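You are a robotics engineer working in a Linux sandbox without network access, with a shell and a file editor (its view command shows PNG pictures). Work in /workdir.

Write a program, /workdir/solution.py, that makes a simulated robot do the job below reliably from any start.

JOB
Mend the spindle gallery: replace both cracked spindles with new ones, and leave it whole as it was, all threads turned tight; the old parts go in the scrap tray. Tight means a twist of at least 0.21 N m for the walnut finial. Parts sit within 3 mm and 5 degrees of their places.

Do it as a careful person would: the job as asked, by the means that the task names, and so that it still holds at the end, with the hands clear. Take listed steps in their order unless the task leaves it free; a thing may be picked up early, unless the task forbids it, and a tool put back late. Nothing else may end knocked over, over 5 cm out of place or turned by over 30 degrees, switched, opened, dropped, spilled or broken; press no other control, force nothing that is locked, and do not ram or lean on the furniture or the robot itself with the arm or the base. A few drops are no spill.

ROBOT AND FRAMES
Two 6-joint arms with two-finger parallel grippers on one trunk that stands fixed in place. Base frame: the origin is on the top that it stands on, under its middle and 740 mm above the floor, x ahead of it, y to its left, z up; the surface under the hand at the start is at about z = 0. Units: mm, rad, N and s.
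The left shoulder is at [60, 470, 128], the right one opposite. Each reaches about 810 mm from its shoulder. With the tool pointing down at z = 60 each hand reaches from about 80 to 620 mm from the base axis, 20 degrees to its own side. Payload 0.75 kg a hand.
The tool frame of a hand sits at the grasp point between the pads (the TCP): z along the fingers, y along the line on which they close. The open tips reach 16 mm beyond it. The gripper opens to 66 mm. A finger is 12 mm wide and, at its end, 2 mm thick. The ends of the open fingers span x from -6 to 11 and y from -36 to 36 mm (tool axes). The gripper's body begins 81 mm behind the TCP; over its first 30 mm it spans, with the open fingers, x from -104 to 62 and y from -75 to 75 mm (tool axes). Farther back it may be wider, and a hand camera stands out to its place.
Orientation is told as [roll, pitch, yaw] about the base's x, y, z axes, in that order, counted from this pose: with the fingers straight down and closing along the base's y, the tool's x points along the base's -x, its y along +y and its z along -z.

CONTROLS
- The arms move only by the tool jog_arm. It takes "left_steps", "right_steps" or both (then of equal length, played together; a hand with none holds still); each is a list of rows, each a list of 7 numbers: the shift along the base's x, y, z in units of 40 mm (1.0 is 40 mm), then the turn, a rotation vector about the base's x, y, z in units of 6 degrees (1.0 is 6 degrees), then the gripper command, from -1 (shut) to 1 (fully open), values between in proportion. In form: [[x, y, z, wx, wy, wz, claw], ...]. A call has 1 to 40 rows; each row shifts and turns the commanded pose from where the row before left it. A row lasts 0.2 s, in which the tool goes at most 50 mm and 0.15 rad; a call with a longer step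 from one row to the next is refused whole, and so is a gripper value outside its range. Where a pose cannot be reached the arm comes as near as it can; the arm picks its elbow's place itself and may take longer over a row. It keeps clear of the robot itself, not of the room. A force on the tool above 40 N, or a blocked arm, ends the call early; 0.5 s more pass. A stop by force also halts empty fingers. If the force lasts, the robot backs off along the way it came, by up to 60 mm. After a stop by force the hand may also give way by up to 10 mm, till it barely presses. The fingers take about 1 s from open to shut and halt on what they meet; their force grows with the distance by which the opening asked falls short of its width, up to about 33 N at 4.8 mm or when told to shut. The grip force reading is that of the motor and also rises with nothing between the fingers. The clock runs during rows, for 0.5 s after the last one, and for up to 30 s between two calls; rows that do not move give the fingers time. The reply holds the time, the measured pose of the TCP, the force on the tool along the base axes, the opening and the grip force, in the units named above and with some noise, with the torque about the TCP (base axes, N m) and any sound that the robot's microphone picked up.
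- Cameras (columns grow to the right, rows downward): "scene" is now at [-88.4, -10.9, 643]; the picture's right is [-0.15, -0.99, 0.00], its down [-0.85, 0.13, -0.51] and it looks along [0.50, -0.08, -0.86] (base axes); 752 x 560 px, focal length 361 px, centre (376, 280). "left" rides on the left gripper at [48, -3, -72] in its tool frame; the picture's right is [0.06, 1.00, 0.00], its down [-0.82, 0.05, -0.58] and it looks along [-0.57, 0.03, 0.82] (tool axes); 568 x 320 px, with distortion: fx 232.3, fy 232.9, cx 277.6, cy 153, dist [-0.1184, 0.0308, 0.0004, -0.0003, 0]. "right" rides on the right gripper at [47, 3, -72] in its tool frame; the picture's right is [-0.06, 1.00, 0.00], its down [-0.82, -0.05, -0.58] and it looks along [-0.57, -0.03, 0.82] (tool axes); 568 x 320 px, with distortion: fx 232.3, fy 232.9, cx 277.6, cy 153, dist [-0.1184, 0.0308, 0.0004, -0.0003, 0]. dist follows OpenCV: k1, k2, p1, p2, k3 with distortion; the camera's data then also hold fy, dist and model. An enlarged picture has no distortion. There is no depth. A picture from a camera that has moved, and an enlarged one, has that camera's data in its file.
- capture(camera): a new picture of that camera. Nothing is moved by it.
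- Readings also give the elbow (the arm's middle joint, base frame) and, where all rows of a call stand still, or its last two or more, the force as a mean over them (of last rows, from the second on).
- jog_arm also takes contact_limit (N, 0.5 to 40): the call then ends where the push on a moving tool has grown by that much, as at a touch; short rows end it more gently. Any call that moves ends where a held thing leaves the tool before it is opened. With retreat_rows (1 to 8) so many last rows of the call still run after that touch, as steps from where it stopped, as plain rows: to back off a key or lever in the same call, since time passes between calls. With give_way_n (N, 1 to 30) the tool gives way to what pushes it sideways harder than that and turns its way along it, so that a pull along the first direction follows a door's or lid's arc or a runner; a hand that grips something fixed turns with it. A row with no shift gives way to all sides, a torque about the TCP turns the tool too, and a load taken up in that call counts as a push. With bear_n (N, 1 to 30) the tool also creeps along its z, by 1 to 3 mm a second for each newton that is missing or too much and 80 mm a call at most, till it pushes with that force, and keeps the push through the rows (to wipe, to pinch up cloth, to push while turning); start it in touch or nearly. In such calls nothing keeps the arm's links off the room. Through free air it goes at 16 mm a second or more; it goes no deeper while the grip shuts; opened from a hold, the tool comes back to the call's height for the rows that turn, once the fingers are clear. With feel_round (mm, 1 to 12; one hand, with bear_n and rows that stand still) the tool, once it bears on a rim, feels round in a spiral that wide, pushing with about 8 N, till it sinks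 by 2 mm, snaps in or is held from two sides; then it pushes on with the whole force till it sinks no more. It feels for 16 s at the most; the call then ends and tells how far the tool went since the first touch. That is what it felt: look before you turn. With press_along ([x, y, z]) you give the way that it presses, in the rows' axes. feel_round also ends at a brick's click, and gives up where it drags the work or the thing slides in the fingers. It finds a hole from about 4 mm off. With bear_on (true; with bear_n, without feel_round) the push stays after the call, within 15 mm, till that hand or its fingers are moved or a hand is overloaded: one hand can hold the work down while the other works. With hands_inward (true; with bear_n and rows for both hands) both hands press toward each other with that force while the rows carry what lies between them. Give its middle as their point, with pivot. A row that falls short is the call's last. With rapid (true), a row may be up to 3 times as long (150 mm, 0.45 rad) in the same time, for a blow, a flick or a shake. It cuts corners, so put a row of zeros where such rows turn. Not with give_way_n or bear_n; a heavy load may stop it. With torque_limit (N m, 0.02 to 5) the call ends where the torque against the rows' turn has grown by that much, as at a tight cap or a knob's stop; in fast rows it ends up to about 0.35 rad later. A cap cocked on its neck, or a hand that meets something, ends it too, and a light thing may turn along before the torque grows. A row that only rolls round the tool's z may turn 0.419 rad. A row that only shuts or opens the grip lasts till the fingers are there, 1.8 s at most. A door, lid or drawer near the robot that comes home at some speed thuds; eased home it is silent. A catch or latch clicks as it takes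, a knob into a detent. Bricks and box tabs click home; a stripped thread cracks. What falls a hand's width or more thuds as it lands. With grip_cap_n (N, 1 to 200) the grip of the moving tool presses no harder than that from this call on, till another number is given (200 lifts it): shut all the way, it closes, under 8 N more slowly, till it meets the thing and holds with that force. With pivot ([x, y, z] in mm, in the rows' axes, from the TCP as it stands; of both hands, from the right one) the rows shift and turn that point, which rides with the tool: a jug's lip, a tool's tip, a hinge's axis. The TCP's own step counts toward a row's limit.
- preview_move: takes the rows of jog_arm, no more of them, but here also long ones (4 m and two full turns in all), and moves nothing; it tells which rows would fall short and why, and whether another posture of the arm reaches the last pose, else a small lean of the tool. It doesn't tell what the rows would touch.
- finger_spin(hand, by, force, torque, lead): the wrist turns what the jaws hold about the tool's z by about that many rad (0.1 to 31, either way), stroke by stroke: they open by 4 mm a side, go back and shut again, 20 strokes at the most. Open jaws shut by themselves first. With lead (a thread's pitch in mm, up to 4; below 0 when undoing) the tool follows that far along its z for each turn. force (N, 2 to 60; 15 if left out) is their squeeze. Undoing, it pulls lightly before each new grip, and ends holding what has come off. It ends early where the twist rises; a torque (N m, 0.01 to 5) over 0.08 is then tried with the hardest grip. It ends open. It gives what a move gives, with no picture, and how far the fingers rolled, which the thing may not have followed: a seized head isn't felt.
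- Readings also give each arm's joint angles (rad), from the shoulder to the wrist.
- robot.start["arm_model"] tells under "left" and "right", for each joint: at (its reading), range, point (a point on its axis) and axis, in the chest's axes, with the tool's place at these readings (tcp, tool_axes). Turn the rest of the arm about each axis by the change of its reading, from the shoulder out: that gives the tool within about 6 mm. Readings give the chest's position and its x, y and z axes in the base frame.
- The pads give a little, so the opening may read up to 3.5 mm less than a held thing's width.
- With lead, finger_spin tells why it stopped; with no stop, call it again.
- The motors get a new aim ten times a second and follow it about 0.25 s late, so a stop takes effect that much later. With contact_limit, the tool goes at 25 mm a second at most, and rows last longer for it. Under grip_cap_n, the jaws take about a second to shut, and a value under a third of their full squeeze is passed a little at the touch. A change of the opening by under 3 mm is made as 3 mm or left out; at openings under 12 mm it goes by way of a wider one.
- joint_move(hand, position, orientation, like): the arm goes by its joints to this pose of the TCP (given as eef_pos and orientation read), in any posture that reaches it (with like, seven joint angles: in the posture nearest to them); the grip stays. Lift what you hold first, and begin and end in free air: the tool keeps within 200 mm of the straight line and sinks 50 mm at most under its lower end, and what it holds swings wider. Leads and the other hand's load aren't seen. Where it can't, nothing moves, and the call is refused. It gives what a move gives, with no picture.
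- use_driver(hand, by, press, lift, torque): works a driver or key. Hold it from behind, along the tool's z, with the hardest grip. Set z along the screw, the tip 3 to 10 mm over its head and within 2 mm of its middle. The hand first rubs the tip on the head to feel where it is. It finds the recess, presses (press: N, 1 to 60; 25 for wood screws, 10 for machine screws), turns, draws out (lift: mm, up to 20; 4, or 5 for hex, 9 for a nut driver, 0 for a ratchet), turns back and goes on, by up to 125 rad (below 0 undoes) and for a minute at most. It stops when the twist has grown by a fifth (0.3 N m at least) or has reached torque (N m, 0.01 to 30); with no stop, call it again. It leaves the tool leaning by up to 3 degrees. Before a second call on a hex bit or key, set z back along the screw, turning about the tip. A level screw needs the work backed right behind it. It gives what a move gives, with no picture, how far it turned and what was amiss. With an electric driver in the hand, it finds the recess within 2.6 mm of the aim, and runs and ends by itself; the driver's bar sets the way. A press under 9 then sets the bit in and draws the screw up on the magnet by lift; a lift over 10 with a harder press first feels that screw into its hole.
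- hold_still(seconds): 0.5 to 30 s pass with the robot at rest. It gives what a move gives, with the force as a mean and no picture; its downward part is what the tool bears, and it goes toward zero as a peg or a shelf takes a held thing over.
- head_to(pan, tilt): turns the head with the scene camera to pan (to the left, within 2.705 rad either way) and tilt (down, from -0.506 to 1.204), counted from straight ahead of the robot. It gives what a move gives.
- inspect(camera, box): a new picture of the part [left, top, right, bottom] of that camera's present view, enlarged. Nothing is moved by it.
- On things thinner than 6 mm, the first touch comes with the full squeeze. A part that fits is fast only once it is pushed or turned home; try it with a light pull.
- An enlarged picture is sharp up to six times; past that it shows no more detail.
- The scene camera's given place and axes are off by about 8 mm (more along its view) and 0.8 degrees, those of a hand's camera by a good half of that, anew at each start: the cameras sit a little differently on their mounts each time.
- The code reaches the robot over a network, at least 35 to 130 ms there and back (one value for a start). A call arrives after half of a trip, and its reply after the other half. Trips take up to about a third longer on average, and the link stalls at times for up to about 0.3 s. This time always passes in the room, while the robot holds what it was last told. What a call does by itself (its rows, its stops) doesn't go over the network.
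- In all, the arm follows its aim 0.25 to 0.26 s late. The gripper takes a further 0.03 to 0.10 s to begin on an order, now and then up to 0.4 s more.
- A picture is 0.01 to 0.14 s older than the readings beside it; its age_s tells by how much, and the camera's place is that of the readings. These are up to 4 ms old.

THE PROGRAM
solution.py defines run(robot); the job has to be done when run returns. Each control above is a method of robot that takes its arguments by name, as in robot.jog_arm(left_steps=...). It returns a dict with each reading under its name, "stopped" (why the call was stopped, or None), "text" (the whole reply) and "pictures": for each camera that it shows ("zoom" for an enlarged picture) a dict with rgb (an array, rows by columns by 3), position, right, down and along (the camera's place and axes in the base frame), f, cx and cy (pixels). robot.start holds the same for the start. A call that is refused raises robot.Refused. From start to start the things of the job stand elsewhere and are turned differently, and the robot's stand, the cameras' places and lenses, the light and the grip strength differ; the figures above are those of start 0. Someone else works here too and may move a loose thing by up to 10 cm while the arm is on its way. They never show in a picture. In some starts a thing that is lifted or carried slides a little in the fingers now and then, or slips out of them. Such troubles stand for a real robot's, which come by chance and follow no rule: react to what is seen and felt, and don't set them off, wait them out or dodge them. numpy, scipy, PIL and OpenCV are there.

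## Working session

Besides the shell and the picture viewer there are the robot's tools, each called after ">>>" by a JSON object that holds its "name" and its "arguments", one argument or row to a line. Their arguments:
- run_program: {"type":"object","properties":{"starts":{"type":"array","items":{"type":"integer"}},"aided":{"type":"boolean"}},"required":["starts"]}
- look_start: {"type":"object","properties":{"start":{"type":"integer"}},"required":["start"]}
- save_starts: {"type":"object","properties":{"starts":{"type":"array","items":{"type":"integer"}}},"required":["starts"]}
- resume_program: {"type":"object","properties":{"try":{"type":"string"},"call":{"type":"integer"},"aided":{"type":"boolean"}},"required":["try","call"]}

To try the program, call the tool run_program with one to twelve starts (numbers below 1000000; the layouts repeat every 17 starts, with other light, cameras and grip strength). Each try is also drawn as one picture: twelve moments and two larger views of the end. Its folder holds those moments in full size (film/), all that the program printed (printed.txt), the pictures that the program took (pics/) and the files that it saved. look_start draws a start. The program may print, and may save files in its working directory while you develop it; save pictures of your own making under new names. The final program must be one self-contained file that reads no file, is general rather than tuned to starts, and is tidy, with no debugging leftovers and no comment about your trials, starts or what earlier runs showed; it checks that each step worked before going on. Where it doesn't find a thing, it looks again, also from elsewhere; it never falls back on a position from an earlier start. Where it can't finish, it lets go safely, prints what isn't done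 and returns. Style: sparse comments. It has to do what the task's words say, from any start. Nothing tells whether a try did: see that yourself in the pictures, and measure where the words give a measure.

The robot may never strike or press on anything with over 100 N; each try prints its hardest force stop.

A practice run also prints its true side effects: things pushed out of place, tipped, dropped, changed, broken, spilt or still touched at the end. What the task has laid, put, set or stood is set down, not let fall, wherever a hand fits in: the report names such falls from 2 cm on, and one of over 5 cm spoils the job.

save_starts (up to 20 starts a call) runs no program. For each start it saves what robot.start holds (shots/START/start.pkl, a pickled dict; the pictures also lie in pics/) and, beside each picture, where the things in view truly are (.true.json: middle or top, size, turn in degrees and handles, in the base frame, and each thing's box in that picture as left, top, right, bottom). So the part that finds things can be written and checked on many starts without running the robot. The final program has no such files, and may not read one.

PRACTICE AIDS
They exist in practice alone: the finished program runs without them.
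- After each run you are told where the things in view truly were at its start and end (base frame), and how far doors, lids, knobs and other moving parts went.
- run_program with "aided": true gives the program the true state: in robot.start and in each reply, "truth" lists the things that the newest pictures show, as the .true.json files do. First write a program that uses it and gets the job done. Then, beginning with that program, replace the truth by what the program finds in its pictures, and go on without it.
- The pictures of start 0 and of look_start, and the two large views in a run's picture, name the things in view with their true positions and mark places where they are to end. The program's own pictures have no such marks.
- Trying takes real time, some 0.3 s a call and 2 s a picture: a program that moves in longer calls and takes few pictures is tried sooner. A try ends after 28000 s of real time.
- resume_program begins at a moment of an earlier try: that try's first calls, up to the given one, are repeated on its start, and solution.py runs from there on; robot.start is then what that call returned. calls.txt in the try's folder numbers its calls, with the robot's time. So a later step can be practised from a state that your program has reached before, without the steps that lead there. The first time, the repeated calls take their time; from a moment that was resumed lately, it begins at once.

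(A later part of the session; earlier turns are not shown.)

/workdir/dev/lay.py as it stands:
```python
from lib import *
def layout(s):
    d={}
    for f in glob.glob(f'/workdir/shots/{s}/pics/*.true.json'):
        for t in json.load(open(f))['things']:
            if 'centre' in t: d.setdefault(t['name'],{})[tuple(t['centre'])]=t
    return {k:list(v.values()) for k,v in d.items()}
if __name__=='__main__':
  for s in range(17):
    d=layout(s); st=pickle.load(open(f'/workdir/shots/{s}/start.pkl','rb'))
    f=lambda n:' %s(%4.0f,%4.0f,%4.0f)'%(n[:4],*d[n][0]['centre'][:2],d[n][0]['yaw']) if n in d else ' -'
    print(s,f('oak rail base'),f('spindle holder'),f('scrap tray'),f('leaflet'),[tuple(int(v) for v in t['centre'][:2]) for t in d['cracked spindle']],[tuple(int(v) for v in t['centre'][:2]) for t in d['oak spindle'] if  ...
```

>>> {"name": "run_program", "arguments": {
  "starts": [1,2,4,6,7,9],
  "aided": true
}}

```text
start 1: the program ran to its end; ended at 1055 s after 499 calls; force stops 0; side effects: none; picture: runs/052_start1/film.png
truly, at the start (base frame, mm): oak rail base middle [323.0, -38.0, 77.0], turned -128.0 degrees; oak spindle middle [401.0, 62.0, 78.0], turned -128.0 degrees; oak spindle middle [280.0, 292.0, 70.0], turned -99.0 degrees; oak spindle middle [349.0, -5.0, 78.0], turned -128.0 degrees; oak spindle middle [272.0, 243.0, 70.0], turned -99.0 degrees; oak spindle middle [271.0, -104.0, 78.0], turned -128.0 degrees; oak spindle middle [245.0, -137.0, 78.0], turned -128.0 degrees; oak handrail middle [323.0, -38.0, 135.0], turned -128.0 degrees; walnut finial middle [323.0, -38.0, 161.0], turned -128.0 degrees; cracked spindle middle [375.0, 29.0, 78.0], turned -128.0 degrees; cracked spindle middle [297.0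, -71.0, 78.0], turned -128.0 degrees; scrap tray top [300.0, -309.0, 4.0], turned -120.0 degrees; spindle holder middle [344.0, 256.0, 11.0], turned -99.0 degrees; scrap tray middle [300.0, -309.0, 15.0], turned -120.0 degrees; leaflet middle [621.0, -6.0, 133.0], turned -88.0 degrees
truly, at the end (base frame, mm): oak rail base middle [313.0, -51.0, 77.0], turned -133.0 degrees; oak spindle middle [400.0, 41.0, 78.0], turned -133.0 degrees; oak spindle middle [371.0, 11.0, 78.0], turned -148.0 degrees; oak spindle middle [342.0, -20.0, 78.0], turned -133.0 degrees; oak spindle middle [285.0, -81.0, 78.0], turned -141.0 degrees; oak spindle middle [256.0, -112.0, 78.0], turned -133.0 degrees; oak spindle middle [227.0, -143.0, 78.0], turned -133.0 degrees; oak handrail middle [313.0, -51.0, 135.0], turned -133.0 degrees; walnut finial middle [313.0, -51.0, 161.0], turned -159.0 degrees; cracked spindle middle [312.0, -291.0, 13.0], turned 60.0 degrees; cracked spindle middle [288.0, -330.0, 13.0], turned 60.0 degrees; scrap tray top [300.0, -309.0, 4.0], turned -120.0 degrees; scrap tray middle [300.0, -309.0, 15.0], turned -120.0 degrees; walnut brace middle [333.0, 575.0, 18.0], turned -90.0 degrees; walnut brace middle [295.0, 575.0, 18.0], turned -90.0 degrees; walnut brace middle [371.0, 575.0, 18.0], turned -90.0 degrees
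DROP spindle 142 [293. -71. 231.]
TROUBLE 144 pull the left hand has lost its load
DROP spare 298 [285. 292. 241.]
TROUBLE 300 take_spare the left hand has lost its load

start 2: the program ran to its end; ended at 807 s after 354 calls; force stops 0; side effects: none; picture: runs/052_start2/film.png
truly, at the start (base frame, mm): oak rail base middle [260.0, 6.0, 77.0], turned -104.0 degrees; oak spindle middle [291.0, 128.0, 78.0], turned -104.0 degrees; oak spindle middle [188.0, 293.0, 70.0], turned -64.0 degrees; oak spindle middle [270.0, 47.0, 78.0], turned -104.0 degrees; oak spindle middle [209.0, 248.0, 70.0], turned -64.0 degrees; oak spindle middle [240.0, -76.0, 78.0], turned -104.0 degrees; oak spindle middle [230.0, -117.0, 78.0], turned -104.0 degrees; oak handrail middle [260.0, 6.0, 135.0], turned -104.0 degrees; walnut finial middle [260.0, 6.0, 161.0], turned -104.0 degrees; cracked spindle middle [280.0, 87.0, 78.0], turned -104.0 degrees; cracked spindle middle [250.0, -35.0, 78.0], turned -104.0 degrees; scrap tray top [202.0, -301.0, 4.0], turned -97.0 degrees; leaflet middle [538.0, -33.0, 133.0], turned -81.0 degrees; spindle holder middle [261.0, 300.0, 11.0], turned -64.0 degrees; scrap tray middle [202.0, -301.0, 15.0], turned -97.0 degrees
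truly, at the end (base frame, mm): oak rail base middle [319.0, 12.0, 77.0], turned -107.0 degrees; oak spindle middle [356.0, 133.0, 78.0], turned -107.0 degrees; oak spindle middle [140.0, 382.0, 9.0], turned 143.0 degrees; oak spindle middle [331.0, 52.0, 78.0], turned -107.0 degrees; oak spindle middle [209.0, 248.0, 70.0], turned -64.0 degrees; oak spindle middle [295.0, -68.0, 78.0], turned -107.0 degrees; oak spindle middle [282.0, -108.0, 78.0], turned -107.0 degrees; oak handrail middle [432.0, 386.0, 9.0], turned 100.0 degrees; walnut finial middle [172.0, 148.0, 17.0], turned 148.0 degrees; cracked spindle middle [204.0, -276.0, 13.0], turned 83.0 degrees; cracked spindle middle [197.0, -328.0, 13.0], turned -97.0 degrees; scrap tray top [202.0, -295.0, 4.0], turned -97.0 degrees; walnut brace middle [333.0, 575.0, 18.0], turned -90.0 degrees; walnut brace middle [295.0, 575.0, 18.0], turned -90.0 degrees; spindle holder middle [261.0, 300.0, 11.0], turned -64.0 degrees; walnut brace middle [371.0, 575.0, 18.0], turned -90.0 degrees
DROP handrail 128 [237.  60. 290.]
TROUBLE 130 put_aside the left hand has lost its load
DROP spindle 274 [237.   2. 296.]
TROUBLE 276 pass_on the left hand has lost its load
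DROP spare 318 [189. 296. 221.]
TROUBLE 320 take_spare the left hand has lost its load
TROUBLE 332 pick_up neither hand can get at the spindle
TROUBLE 338 pick_up neither hand can get at the spindle
TROUBLE 342 pick_up neither hand can get at the spindle
TROUBLE 346 pick_up neither hand can get at the spindle
TROUBLE 350 pick_up neither hand can get at the spindle
TROUBLE 354 pick_up neither hand can get at the spindle
GIVING UP ['new spindles not in the gallery', 'handrail not on the gallery', 'finial not screwed tight']

start 4: the program ran to its end; ended at 358 s after 153 calls; force stops 0; side effects: none; picture: runs/052_start4/film.png
truly, at the start (base frame, mm): oak rail base middle [196.0, 45.0, 77.0], turned -78.0 degrees; oak spindle middle [170.0, 168.0, 78.0], turned -78.0 degrees; oak spindle middle [141.0, 349.0, 70.0], turned -82.0 degrees; oak spindle middle [187.0, 86.0, 78.0], turned -78.0 degrees; oak spindle middle [147.0, 299.0, 70.0], turned -82.0 degrees; oak spindle middle [214.0, -37.0, 78.0], turned -78.0 degrees; oak spindle middle [223.0, -78.0, 78.0], turned -78.0 degrees; oak handrail middle [196.0, 45.0, 135.0], turned -78.0 degrees; walnut finial middle [196.0, 45.0, 161.0], turned -78.0 degrees; cracked spindle middle [178.0, 127.0, 78.0], turned -78.0 degrees; cracked spindle middle [205.0, 4.0, 78.0], turned -78.0 degrees; scrap tray top [157.0, -280.0, 4.0], turned -128.0 degrees; spindle holder middle [212.0, 333.0, 11.0], turned -82.0 degrees; scrap tray middle [157.0, -280.0, 15.0], turned -128.0 degrees; leaflet middle [451.0, 20.0, 133.0], turned -86.0 degrees; walnut brace middle [283.0, 575.0, 18.0], turned -90.0 degrees
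truly, at the end (base frame, mm): oak rail base middle [193.0, 52.0, 77.0], turned -77.0 degrees; oak spindle middle [166.0, 175.0, 78.0], turned -77.0 degrees; oak spindle middle [141.0, 349.0, 70.0], turned -82.0 degrees; oak spindle middle [184.0, 93.0, 78.0], turned -78.0 degrees; oak spindle middle [147.0, 299.0, 70.0], turned -82.0 degrees; oak spindle middle [212.0, -30.0, 78.0], turned -77.0 degrees; oak spindle middle [221.0, -71.0, 78.0], turned -77.0 degrees; oak handrail middle [193.0, 52.0, 135.0], turned -77.0 degrees; walnut finial middle [252.0, 24.0, 17.0], turned 125.0 degrees; cracked spindle middle [175.0, 134.0, 78.0], turned -78.0 degrees; cracked spindle middle [203.0, 11.0, 78.0], turned -77.0 degrees; scrap tray top [157.0, -280.0, 4.0], turned -128.0 degrees; walnut brace middle [321.0, 575.0, 18.0], turned -90.0 degrees; walnut brace middle [283.0, 575.0, 18.0], turned -90.0 degrees; spindle holder middle [212.0, 333.0, 11.0], turned -82.0 degrees; walnut brace middle [245.0, 575.0, 18.0], turned -90.0 degrees
DROP finial 88 [184.  90. 255.]
TROUBLE 90 set_finial_aside the left hand has lost its load
TROUBLE 102 pick_up the left hand has no room or no reach there
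TROUBLE 109 pick_up the left hand has no room or no reach there
TROUBLE 116 pick_up the left hand has no room or no reach there
TROUBLE 123 pick_up the left hand has no room or no reach there
TROUBLE 130 pick_up the left hand has no room or no reach there
TROUBLE 137 pick_up the left hand has no room or no reach there
TROUBLE 144 pick_up the left hand has no room or no reach there
TROUBLE 151 pick_up the left hand has no room or no reach there
GIVING UP ['2 cracked spindle(s) not in the scrap tray', 'new spindles not in the gallery', 'finial not screwe

start 6: the program ran to its end; ended at 1119 s after 536 calls; force stops 0; side effects: none; picture: runs/052_start6/film.png
truly, at the start (base frame, mm): oak rail base middle [241.0, -19.0, 77.0], turned -57.0 degrees; oak spindle middle [172.0, 87.0, 78.0], turned -57.0 degrees; oak spindle middle [164.0, 265.0, 70.0], turned -67.0 degrees; oak spindle middle [218.0, 16.0, 78.0], turned -57.0 degrees; oak spindle middle [184.0, 219.0, 70.0], turned -67.0 degrees; oak spindle middle [287.0, -89.0, 78.0], turned -57.0 degrees; oak spindle middle [311.0, -124.0, 78.0], turned -57.0 degrees; oak handrail middle [241.0, -19.0, 135.0], turned -57.0 degrees; walnut finial middle [241.0, -19.0, 161.0], turned -57.0 degrees; cracked spindle middle [195.0, 51.0, 78.0], turned -57.0 degrees; cracked spindle middle [264.0, -54.0, 78.0], turned -57.0 degrees; scrap tray top [215.0, -306.0, 4.0], turned -79.0 degrees; spindle holder middle [237.0, 270.0, 11.0], turned -67.0 degrees; leaflet middle [575.0, 121.0, 133.0], turned -102.0 degrees; scrap tray middle [215.0, -306.0, 15.0], turned -79.0 degrees
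truly, at the end (base frame, mm): oak rail base middle [230.0, -25.0, 77.0], turned -54.0 degrees; oak spindle middle [157.0, 77.0, 78.0], turned -55.0 degrees; oak spindle middle [255.0, -59.0, 78.0], turned -67.0 degrees; oak spindle middle [206.0, 9.0, 78.0], turned -55.0 degrees; oak spindle middle [181.0, 43.0, 78.0], turned 137.0 degrees; oak spindle middle [279.0, -93.0, 78.0], turned -55.0 degrees; oak spindle middle [304.0, -127.0, 78.0], turned -55.0 degrees; oak handrail middle [230.0, -25.0, 135.0], turned -54.0 degrees; walnut finial middle [230.0, -25.0, 161.0], turned 14.0 degrees; cracked spindle middle [217.0, -320.0, 13.0], turned -79.0 degrees; cracked spindle middle [211.0, -287.0, 13.0], turned -79.0 degrees; scrap tray top [215.0, -306.0, 4.0], turned -79.0 degrees; walnut brace middle [333.0, 575.0, 18.0], turned -90.0 degrees; walnut brace middle [295.0, 575.0, 18.0], turned -90.0 degrees; walnut brace middle [371.0, 575.0, 18.0], turned -90.0 degrees; walnut brace middle [257.0, 575.0, 18.0], turned -90.0 degrees
DROP spare 213 [183. 219. 205.]
TROUBLE 215 take_spare the left hand has lost its load
DROP handrail 350 [ 424. -353.   53.]
TROUBLE 352 take_rail the right hand has lost its load

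start 7: the program ran to its end; ended at 772 s after 332 calls; force stops 0; side effects: none; picture: runs/052_start7/film.png
truly, at the start (base frame, mm): oak rail base middle [375.0, 41.0, 77.0], turned -120.0 degrees; oak spindle middle [437.0, 150.0, 78.0], turned -120.0 degrees; oak spindle middle [197.0, 309.0, 70.0], turned -54.0 degrees; oak spindle middle [396.0, 77.0, 78.0], turned -120.0 degrees; oak spindle middle [227.0, 269.0, 70.0], turned -54.0 degrees; oak spindle middle [333.0, -32.0, 78.0], turned -120.0 degrees; oak spindle middle [313.0, -69.0, 78.0], turned -120.0 degrees; oak handrail middle [375.0, 41.0, 135.0], turned -120.0 degrees; walnut finial middle [375.0, 41.0, 161.0], turned -120.0 degrees; cracked spindle middle [416.0, 114.0, 78.0], turned -120.0 degrees; cracked spindle middle [354.0, 4.0, 78.0], turned -120.0 degrees; scrap tray top [291.0, -245.0, 4.0], turned 53.0 degrees; spindle holder middle [268.0, 330.0, 11.0], turned -54.0 degrees; scrap tray middle [291.0, -245.0, 15.0], turned 53.0 degrees; leaflet middle [617.0, 8.0, 133.0], turned -87.0 degrees
truly, at the end (base frame, mm): oak rail base middle [567.0, 240.0, 77.0], turned -112.0 degrees; oak spindle middle [613.0, 357.0, 78.0], turned -111.0 degrees; oak spindle middle [197.0, 309.0, 70.0], turned -54.0 degrees; oak spindle middle [583.0, 279.0, 78.0], turned -111.0 degrees; oak spindle middle [227.0, 269.0, 70.0], turned -54.0 degrees; oak spindle middle [536.0, 162.0, 78.0], turned -112.0 degrees; oak spindle middle [521.0, 123.0, 78.0], turned -111.0 degrees; oak handrail middle [530.0, 267.0, 19.0], turned -110.0 degrees; walnut finial middle [458.0, 297.0, 17.0], turned 29.0 degrees; cracked spindle middle [598.0, 318.0, 78.0], turned -112.0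 degrees; cracked spindle middle [552.0, 201.0, 78.0], turned -112.0 degrees; scrap tray top [291.0, -245.0, 4.0], turned 53.0 degrees; spindle holder middle [268.0, 330.0, 11.0], turned -54.0 degrees; walnut brace middle [333.0, 575.0, 18.0], turned -90.0 degrees; walnut brace middle [295.0, 575.0, 18.0], turned -90.0 degrees; walnut brace middle [371.0, 575.0, 18.0], turned -90.0 degrees
DROP handrail 139 [350.  65. 212.]
TROUBLE 141 put_aside the left hand has lost its load
TROUBLE 311 pick_up neither hand can get at the handrail
TROUBLE 314 pick_up neither hand can get at the handrail
TROUBLE 317 pick_up neither hand can get at the handrail
TROUBLE 320 pick_up neither hand can get at the handrail
TROUBLE 323 pick_up neither hand can get at the handrail
TROUBLE 326 pick_up neither hand can get at the handrail
TROUBLE 329 pick_up neither hand can get at the handrail
TROUBLE 332 pick_up neither hand can get at the handrail
GIVING UP ['2 cracked spindle(s) not in the scrap tray', 'new spindles not in the gallery', 'handrail not on t

start 9: the program ran to its end; ended at 1040 s after 507 calls; force stops 0; side effects: none; picture: runs/052_start9/film.png
truly, at the start (base frame, mm): oak rail base middle [322.0, -38.0, 77.0], turned -50.0 degrees; oak spindle middle [241.0, 59.0, 78.0], turned -50.0 degrees; oak spindle middle [242.0, 259.0, 70.0], turned -107.0 degrees; oak spindle middle [295.0, -5.0, 78.0], turned -50.0 degrees; oak spindle middle [227.0, 212.0, 70.0], turned -107.0 degrees; oak spindle middle [376.0, -102.0, 78.0], turned -50.0 degrees; oak spindle middle [402.0, -135.0, 78.0], turned -50.0 degrees; oak handrail middle [322.0, -38.0, 135.0], turned -50.0 degrees; walnut finial middle [322.0, -38.0, 161.0], turned -50.0 degrees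; cracked spindle middle [268.0, 27.0, 78.0], turned -50.0 degrees; cracked spindle middle [349.0, -70.0, 78.0], turned -50.0 degrees; scrap tray top [218.0, -316.0, 4.0], turned -123.0 degrees; spindle holder middle [300.0, 215.0, 11.0], turned -107.0 degrees; scrap tray middle [218.0, -316.0, 15.0], turned -123.0 degrees; leaflet middle [612.0, -28.0, 133.0], turned -95.0 degrees
truly, at the end (base frame, mm): oak rail base middle [320.0, -41.0, 77.0], turned -49.0 degrees; oak spindle middle [237.0, 54.0, 78.0], turned -49.0 degrees; oak spindle middle [347.0, -72.0, 78.0], turned -31.0 degrees; oak spindle middle [292.0, -9.0, 78.0], turned -49.0 degrees; oak spindle middle [265.0, 23.0, 78.0], turned -54.0 degrees; oak spindle middle [375.0, -104.0, 78.0], turned -49.0 degrees; oak spindle middle [402.0, -136.0, 78.0], turned -49.0 degrees; oak handrail middle [320.0, -40.0, 135.0], turned -49.0 degrees; walnut finial middle [222.0, -56.0, 17.0], turned 82.0 degrees; cracked spindle middle [229.0, -298.0, 13.0], turned -123.0 degrees; cracked spindle middle [204.0, -338.0, 13.0], turned 58.0 degrees; scrap tray top [218.0, -316.0, 4.0], turned -123.0 degrees; walnut brace middle [333.0, 475.0, 18.0], turned -90.0 degrees; walnut brace middle [295.0, 475.0, 18.0], turned -90.0 degrees; walnut brace middle [371.0, 475.0, 18.0], turned -90.0 degrees; walnut brace middle [257.0, 475.0, 18.0], turned -90.0 degrees
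DROP spare 237 [224. 214. 159.]
TROUBLE 239 take_spare the left hand has lost its load
DROP spare 305 [289. 183. 309.]
TROUBLE 307 insert the left hand has lost its load
TROUBLE 363 insert the gallery is not where it was
DROP finial 472 [193. -95.  52.]
TROUBLE 474 pick_up the right hand has lost its load
TROUBLE 490 pick_up the finial is not where it was
TROUBLE 499 pick_up the right hand has no room or no reach there
TROUBLE 503 pick_up the right hand has no room or no reach there
TROUBLE 505 pick_up the right hand has no room or no reach there
TROUBLE 507 pick_up the right hand has no room or no reach there
GIVING UP ['finial not screwed tight']
```

```bash
cd /workdir; f(){ grep -v "File\|\^\^\|Traceback\|CHECKPOINT\|TRUE\|agree\|^$" runs/$1/log.txt | awk "/STEP take_stock $2/{p=1} p" | head -$3 | cut -c1-170; }; f 052_start9 474 60; echo; f 052_start4 90 40 | grep -v fit; grep "make room\|carried\|examined" runs/052_start7/log.txt | cut -c1-150
```

```text
STEP take_stock 474
LOST finial [192.45 -94.91  30.07] [192.67 -94.63  52.1 ]
  fit 171 ['scene'] gallery 93/0.90 handrai 93/0.95 spindle 161/0.96 z 0.1
  fit 172 ['scene'] holder 144/0.97 z 0.0
  fit 173 ['scene'] scrap t 92/1.00 spindle 119/0.95 z 0.1
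  fit 174 ['scene'] leaflet 228/1.00 z 0.1
  fit 175 ['scenez'] finial 38/0.64 z 1.6
  fit 176 ['scenez'] finial 56/0.95 z 0.8
     guess finial [184.11 -92.34  20.98] 56 0.95 59
  fit 177 ['scenez'] finial 56/0.97 z 0.8
  fit 178 ['scenez'] finial 55/0.95 z 0.3
     guess finial [188.64 -93.64  10.8 ] 55 0.95 58
  fit 179 ['scenez'] finial 54/0.95 z 0.3
  fit 180 ['scenez'] finial 56/0.98 z 0.2
     guess finial [194.32 -95.43  -2.2 ] 56 0.98 57
  fit 181 ['scenez'] finial 55/0.96 z 0.3
  fit 182 ['scenez'] finial 56/0.98 z 0.1
     guess finial [194.46 -95.52  -2.63] 56 0.98 57
  fit 183 ['scenez'] finial 74/0.78 z 0.6
  fit 184 ['scenez'] finial 75/0.79 z 0.1
     guess finial [176.4  -92.74  17.33] 75 0.79 95
  fit 185 ['scenez'] finial 68/0.72 z 0.9
  fit 186 ['scenez'] finial 63/0.67 z 0.7
     guess finial [178.   -89.19  16.02] 63 0.67 95
  fit 187 ['scenez'] finial 48/0.56 z 0.5
  fit 188 ['scenez'] finial 44/0.56 z 0.6
  fit 189 ['scenez'] finial 38/0.60 z 0.5
  fit 190 ['scenez'] finial 40/0.62 z 0.2
     guess finial [ 189.68 -111.73   16.17] 40 0.62 64
  fit 191 ['scenez'] finial 35/0.52 z 0.4
  fit 192 ['scenez'] finial 42/0.58 z 0.9
  fit 193 ['scenez'] finial 48/0.65 z 0.8
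  fit 194 ['scenez'] finial 53/0.71 z 0.4
     guess finial [204.12 -95.03  20.46] 53 0.71 75
   located finial [192.45 -94.91  30.07] [194.32 -95.43  -2.2 ] -90 -88
  fit 195 ['rightz', 'scenez'] finial 168/0.97 z 0.3
  fit 196 ['rightz', 'scenez'] finial 168/0.97 z 0.1
     guess finial [194.32 -95.43  -2.2 ] 168 0.97 173
  fit 197 ['rightz', 'scenez'] finial 165/0.62 z 1.3
  fit 198 ['rightz', 'scenez'] finial 166/0.63 z 1.0
     guess finial [194.32 -95.43  -2.2 ] 166 0.63 173
  fit 199 ['rightz', 'scenez'] finial 111/0.50 z 1.4
  fit 200 ['rightz', 'scenez'] finial 157/0.58 z 1.4
  fit 201 ['rightz', 'scenez'] finial 110/0.50 z 1.3
  fit 202 ['rightz', 'scenez'] finial 141/0.57 z 1.5
  fit 203 ['rightz', 'scenez'] finial 111/0.56 z 1.1
  fit 204 ['rightz', 'scenez'] finial 154/0.66 z 0.9
  fit 205 ['rightz', 'scenez'] finial 156/0.67 z 0.7
     guess finial [194.32 -95.43  -2.2 ] 156 0.67 173
  fit 206 ['rightz', 'scenez'] finial 114/0.61 z 0.9
  fit 207 ['rightz', 'scenez'] finial 121/0.64 z 0.9
     guess finial [194.32 -95.43  -2.2 ] 121 0.64 173
   examined finial True [193.7  -95.3   15.75] [0. 0. 1.] [ 1. -0.  0.]
STEP pick_up 485
   pick right finial [ 0.   0.  22.5] [ 0.  0. -1.] lean 0
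  fit 208 ['right'] finial 45/1.00 z 0.3
  fit 209 ['right'] finial 0/0.00 z 0.0
  fit 210 ['right'] finial 7/0.10 z 1.5
pick_up: the finial is not where it was
TROUBLE 490 pick_up the finial is not where it was

STEP take_stock 90
LOST finial [184.41  88.44 232.81] [183.98  90.46 255.07]
   carried [-15.  10.   0.] [363.87  53.25  -0.  ] 60.07684438758034
   examined handrail True [323.58  90.91  21.8 ] [ 0.   -0.01 -1.  ] [ 0.46  0.89 -0.01]
   make room [ 51.96 -30.     0.  ] [23.74] 83.72829017177469
   carried [ 51.96 -30.     0.  ] [411.35  29.54  -0.  ] 60.51695264101331
   examined handrail True [376.13  61.07  21.96] [-0.   -0.01 -1.  ] [ 0.47  0.88 -0.01]
   make room [42.43 42.43  0.  ] [24.12] 40.23049187874079
   carried [42.43 42.43  0.  ] [449.88  72.86  -0.  ] 63.25248512625487
   examined handrail True [412.93 102.73  22.33] [-0.   -0.01 -1.  ] [ 0.42  0.91 -0.01]
   make room [42.43 42.43  0.  ] [24.43] 43.34949166706207
   carried [42.43 42.43  0.  ] [490.44 114.59   0.  ] 68.11156889151864
   examined handrail True [450.86 141.22  22.56] [-0.   -0.01 -1.  ] [ 0.35  0.94 -0.01]
   make room [21.21 21.21  0.  ] [24.72] 36.55661183356608
   carried [21.21 21.21  0.  ] [510.09 137.28   0.  ] 71.57370194702031
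   examined handrail True [468.98 161.59  22.45] [ 0.   -0.01 -1.  ] [ 0.29  0.96 -0.01]
   make room [30.   51.96  0.  ] [24.98] 37.21355846480475
   carried [30.   51.96  0.  ] [540.55 190.11  -0.  ] 71.93618899714842
   examined handrail True [499.2  214.05  22.55] [ 0.   -0.01 -1.  ] [ 0.28  0.96 -0.01]
   make room [30.   51.96  0.  ] [25.09] 37.602009384304324
   carried [30.   51.96  0.  ] [571.7  241.74   0.  ] 68.50717723188666
   examined handrail True [532.23 267.33  21.89] [-0.   -0.01 -1.  ] [ 0.34  0.94 -0.01]
```

```bash
cd /workdir; cat dev/show.py; python3 dev/show.py runs/052_start9 208 209 210; ls runs/052_start7/film | head -20; grep -n -A12 "TROUBLE 102" runs/052_start4/log.txt | cut -c1-160;  grep -n -B8 "TROUBLE 102" runs/052_start4/log.txt | cut -c1-160; grep -n -B12 -A12 "TROUBLE 499" runs/052_start9/log.txt | cut -c1-160
```

```text
from lib import *
a=sys.argv[1:]; d=a[0]; fs=[f for n in a[1:] for f in sorted(glob.glob('%s/fit%03d_*.jpg'%(d,int(n))))]
ims=[np.array(Image.open(f)) for f in fs]; c=2 if len(ims)<=4 else 3
sheet([cv2.resize(i,None,fx=1500/c/i.shape[1],fy=1500/c/i.shape[1],interpolation=cv2.INTER_AREA) for i in ims],'/tmp/a.png',c)
00_0s.png
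01_33s.png
02_89s.png
03_135s.png
04_220s.png
05_311s.png
06_442s.png
07_598s.png
08_669s.png
09_758s.png
10_766s.png
11_772s.png
208:TROUBLE 102 pick_up the left hand has no room or no reach there
209-Traceback (most recent call last):
210-  File "solution.py", line 2277, in work
211-    step(*arguments)
212-    ~~~~^^^^^^^^^^^^
213-  File "solution.py", line 2175, in pick_up
214-    self.make_room(part)
215-    ~~~~~~~~~~~~~~^^^^^^
216-  File "solution.py", line 2186, in make_room
217-    self.carry_gallery(self.stud_arm, shifts[gaps.argmax()])
218-    ~~~~~~~~~~~~~~~~~~^^^^^^^^^^^^^^^^^^^^^^^^^^^^^^^^^^^^^^
219-  File "solution.py", line 1787, in carry_gallery
220-    option = self.choose(arm, options, lambda *o: grasp_at(base.at + top, *o), size + 22, [self.finial, base], 25, 3)
200-  fit 100 ['left z', 'scenez'] finial 126/0.65 z 1.3
201-     guess finial [254.32  16.2   -0.84] 126 0.65 342
202-   examined finial True [253.67  22.44  19.37] [-0.06  1.    0.  ] [-0.  0. -1.]
203-    TRUE walnut finial [251.0, 24.0, 17.0] 126.0 153
204-STEP pick_up 102
205-CHECKPOINT 102_pick_up call 102
206-   make room [-57.96 -15.53   0.  ] [26.69] 85.39724701547503
207-pick_up: the left hand has no room or no reach there
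208:TROUBLE 102 pick_up the left hand has no room or no reach there
646-  fit 235 ['rightz', 'scenez'] finial 180/0.55 z 1.9
647-  fit 236 ['rightz', 'scenez'] finial 137/0.56 z 1.7
648-  fit 237 ['rightz', 'scenez'] finial 167/0.59 z 1.7
649-  fit 238 ['rightz', 'scenez'] finial 121/0.50 z 1.2
650-  fit 239 ['rightz', 'scenez'] finial 165/0.60 z 1.7
651-  fit 240 ['rightz', 'scenez'] finial 144/0.59 z 0.8
652-   examined finial True [222.2  -53.06  15.41] [0. 0. 1.] [1.   0.03 0.  ]
653-    TRUE walnut finial [222.0, -56.0, 17.0] 82.0 0
654-STEP pick_up 499
655-CHECKPOINT 499_pick_up call 499
656-   make room [15.53 57.96  0.  ] [57.89] 111.59976027656498
657-pick_up: the right hand has no room or no reach there
658:TROUBLE 499 pick_up the right hand has no room or no reach there
659-Traceback (most recent call last):
660-  File "solution.py", line 2277, in work
661-    step(*arguments)
662-    ~~~~^^^^^^^^^^^^
663-  File "solution.py", line 2175, in pick_up
664-    self.make_room(part)
665-    ~~~~~~~~~~~~~~^^^^^^
666-  File "solution.py", line 2186, in make_room
667-    self.carry_gallery(self.stud_arm, shifts[gaps.argmax()])
668-    ~~~~~~~~~~~~~~~~~~^^^^^^^^^^^^^^^^^^^^^^^^^^^^^^^^^^^^^^
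669-  File "solution.py", line 1787, in carry_gallery
670-    option = self.choose(arm, options, lambda *o: grasp_at(base.at + top, *o), size + 22, [self.finial, base], 25, 3)
```

View /tmp/a.png

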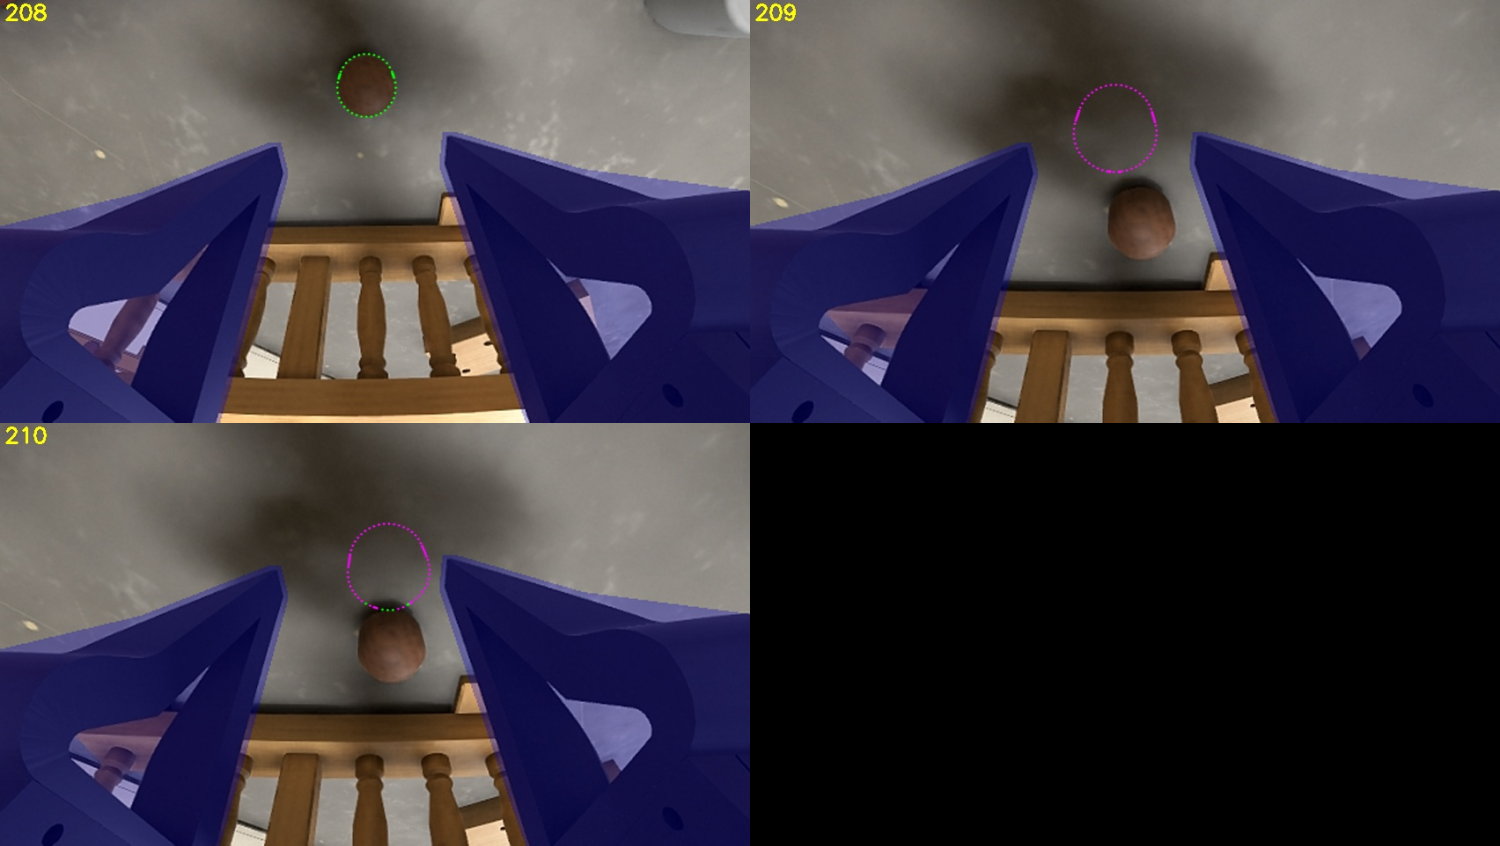

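```bash
cd /workdir; cat dev/sim.py
```

```text
"""kinematic dry run from a survey state: python3 sim.py [layouts]"""
import sys; sys.path.insert(0,'/workdir/dev')
from lib import source
exec(source()+open('/workdir/dev/hooks.py').read())
import glob
from lay import layout
class Dummy:
    n=0; truth=None; Refused=KeyboardInterrupt
LOG=[]
def print(*a): LOG.append(' '.join(str(x) for x in a))
def checkpoint(*a): pass
def say(*a):
    LOG.append(' '.join(str(x) for x in a))
    if a[0] in('TROUBLE','GIVING UP'): raise RuntimeError(str(a))
class FakeFit:
    def agrees(self,*a): return True
    def support(self,*a): return 100,1.0
Bench.fit=lambda *a,**k: FakeFit()
Bench.view=lambda *a,**k: None
B=[None]; W={}
def note(k,v):
    st=[l for l in LOG if l.startswith('STEP')][-1].split()[1] if any(l.startswith('STEP') for l in LOG) else '-'
    if v<W.get(k,(1e9,))[0]: W[k]=(round(float(v),3),st)
def setq(arm,q):
    arm.q=np.array(q); arm.hand.T=arm.forward(arm.q+arm.error); arm.command=arm.hand.T
def play(self,path,*a,**k):
    for q in path:
        note('margin',self.margin(q)); note('q1',q[1]); note('ex',apply(self.forward(q,links=2),self.points[2])[0]); note('-ey',-abs(apply(self.forward(q,links=2),self.points[2])[1])); note('-hy',-abs(self.forward(q)[1,3])); T=self.forward(q); note('reach',WRIST_REACH-np.linalg.norm(T[:3,3]-200*T[:3,2]-self.shoulder))
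    if path: setq(self,path[-1])
Arm.play=play
Arm.anchor=lambda s:None
Arm.press=lambda s,f:None
def roll(self,angle,*a,**k):
    b=B[0]; stop=None
    if self.claw==-1 and angle>0 and b.finial.parent is b.base and b.finial_height()-angle/2/np.pi*PITCH<0: self.torque=np.array([0,0,1.]); stop='t'
    q=self.q.copy(); q[5]+=self.spin*angle; setq(self,q); note('margin',self.margin(q)); return stop
Arm.roll=roll
def grip(self,w,**k):
    self.claw=float(np.clip(2*w/66-1,-1,1)); self.width=w; return w
Arm.grip=grip
def shut_on(self,arm,part,size): arm.claw=-1; arm.width=size
Handler.shut_on=shut_on
def td(self,d):
    b=B[0]; p=b.held(self)[0]; self.move(shifted(self.hand.T,-UP*18)); return True
Arm.touch_down=td
def comes_off(self,arm):
    if self.finial_height()<7.4: return False
    self.own(arm,self.finial); self.lift(arm,8); return True
Repair.comes_off=comes_off
def fc(self):
    for a in self.arms: self.park(a)
    xs=min(((-84.,42.),(84.,-42.)),key=lambda xs:sum(min(np.linalg.norm(self.spindles[x].at[:2]-np.array(t['centre'][:2])) for x in xs) for t in L['cracked spindle']))
    self.cracked=[self.spindles[x] for x in xs]
Repair.find_cracked=fc
Repair.check_result=lambda s:setattr(s,'done',True)
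def ex(self,part):
    self.hover(apply(part.world, surface(part)), 270 if part is self.rail else 190) or say('TROUBLE','no hover'); return True
Finder.examine=ex
def ts(self):
    for a in self.arms: self.back_off(a)
    self.park(*self.arms); self.in_doubt=False
Repair.take_stock=ts
_rg=Bench.route_gap; _tr=Bench.travel
def route_gap(self,arm,route):
    g=_rg(self,arm,route); self._best=max(self._best,g); self._n+=1; return g
def travel(self,arm,T):
    self._best=-1e9; self._n=0; _tr(self,arm,T); note('route',self._best); note('tries',-self._n); self._n>8 and print('  slow',[l for l in LOG if l.startswith('STEP')][-1].split()[1],arm.side,T[:3,3].round(),self._n,round(self._best))
Bench.route_gap=route_gap; Bench.travel=travel
_ch=Bench.choose
def choose(self,arm,options,tool,width,ignore,*a):
    o=_ch(self,arm,options,tool,width,ignore,*a); note('room',self.clearance(arm,arm.solve(tool(*o)),width,ignore)); return o
Bench.choose=choose
_sg=Repair.collar_grasp
def sg(self,*a):
    r=_sg(self,*a); note('-lean',-r[1]/DEG); a[0][2]>15 and note('off',abs(wrap(r[0]-yaw_of(self.base.T),np.pi))/DEG); return r
Repair.collar_grasp=sg
def make(s):
    global L
    L=layout(s)
    f=glob.glob(f'/workdir/runs/039_start{s}/ck_survey.pkl')+sorted(glob.glob(f'/workdir/runs/*_start{s}/ck_00?_*.pkl'))
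    if not f: return None
    b=resume(Dummy(),f[0][len('/workdir/runs/'):]); b.cracked,b.tight=[],False
    if b.bare.dtype!=np.uint8: b.bare=(255*b.bare).astype(np.uint8)
    for a in b.arms: a.spin=np.sign(a.axes[5]@a.tool0[:3,2]); a.limits[0,1]=INWARD_LIMIT
    return b
if __name__=='__main__':
  for s in [int(a) for a in sys.argv[1:]] or range(17):
    b=B[0]=make(s); LOG.clear(); W.clear(); t=time.time()
    if b is None: continue
    try: b.work(); r='ok'
    except Exception as e: r='FAILED %r in %s'%(e,[l for l in LOG if l.startswith('STEP')][-1]); tb=traceback.format_exc(); r+=' '+str([l.strip().split(',')[-1] for l in tb.split('\n') if 'line' in l])
    builtins.print(s,r,'%.0fs'%(time.time()-t),b.stud_arm.side if r=='ok' else '',W,[l.strip() for l in LOG if l.strip().startswith(('slow','meet')[:1+(s==0)])])
```

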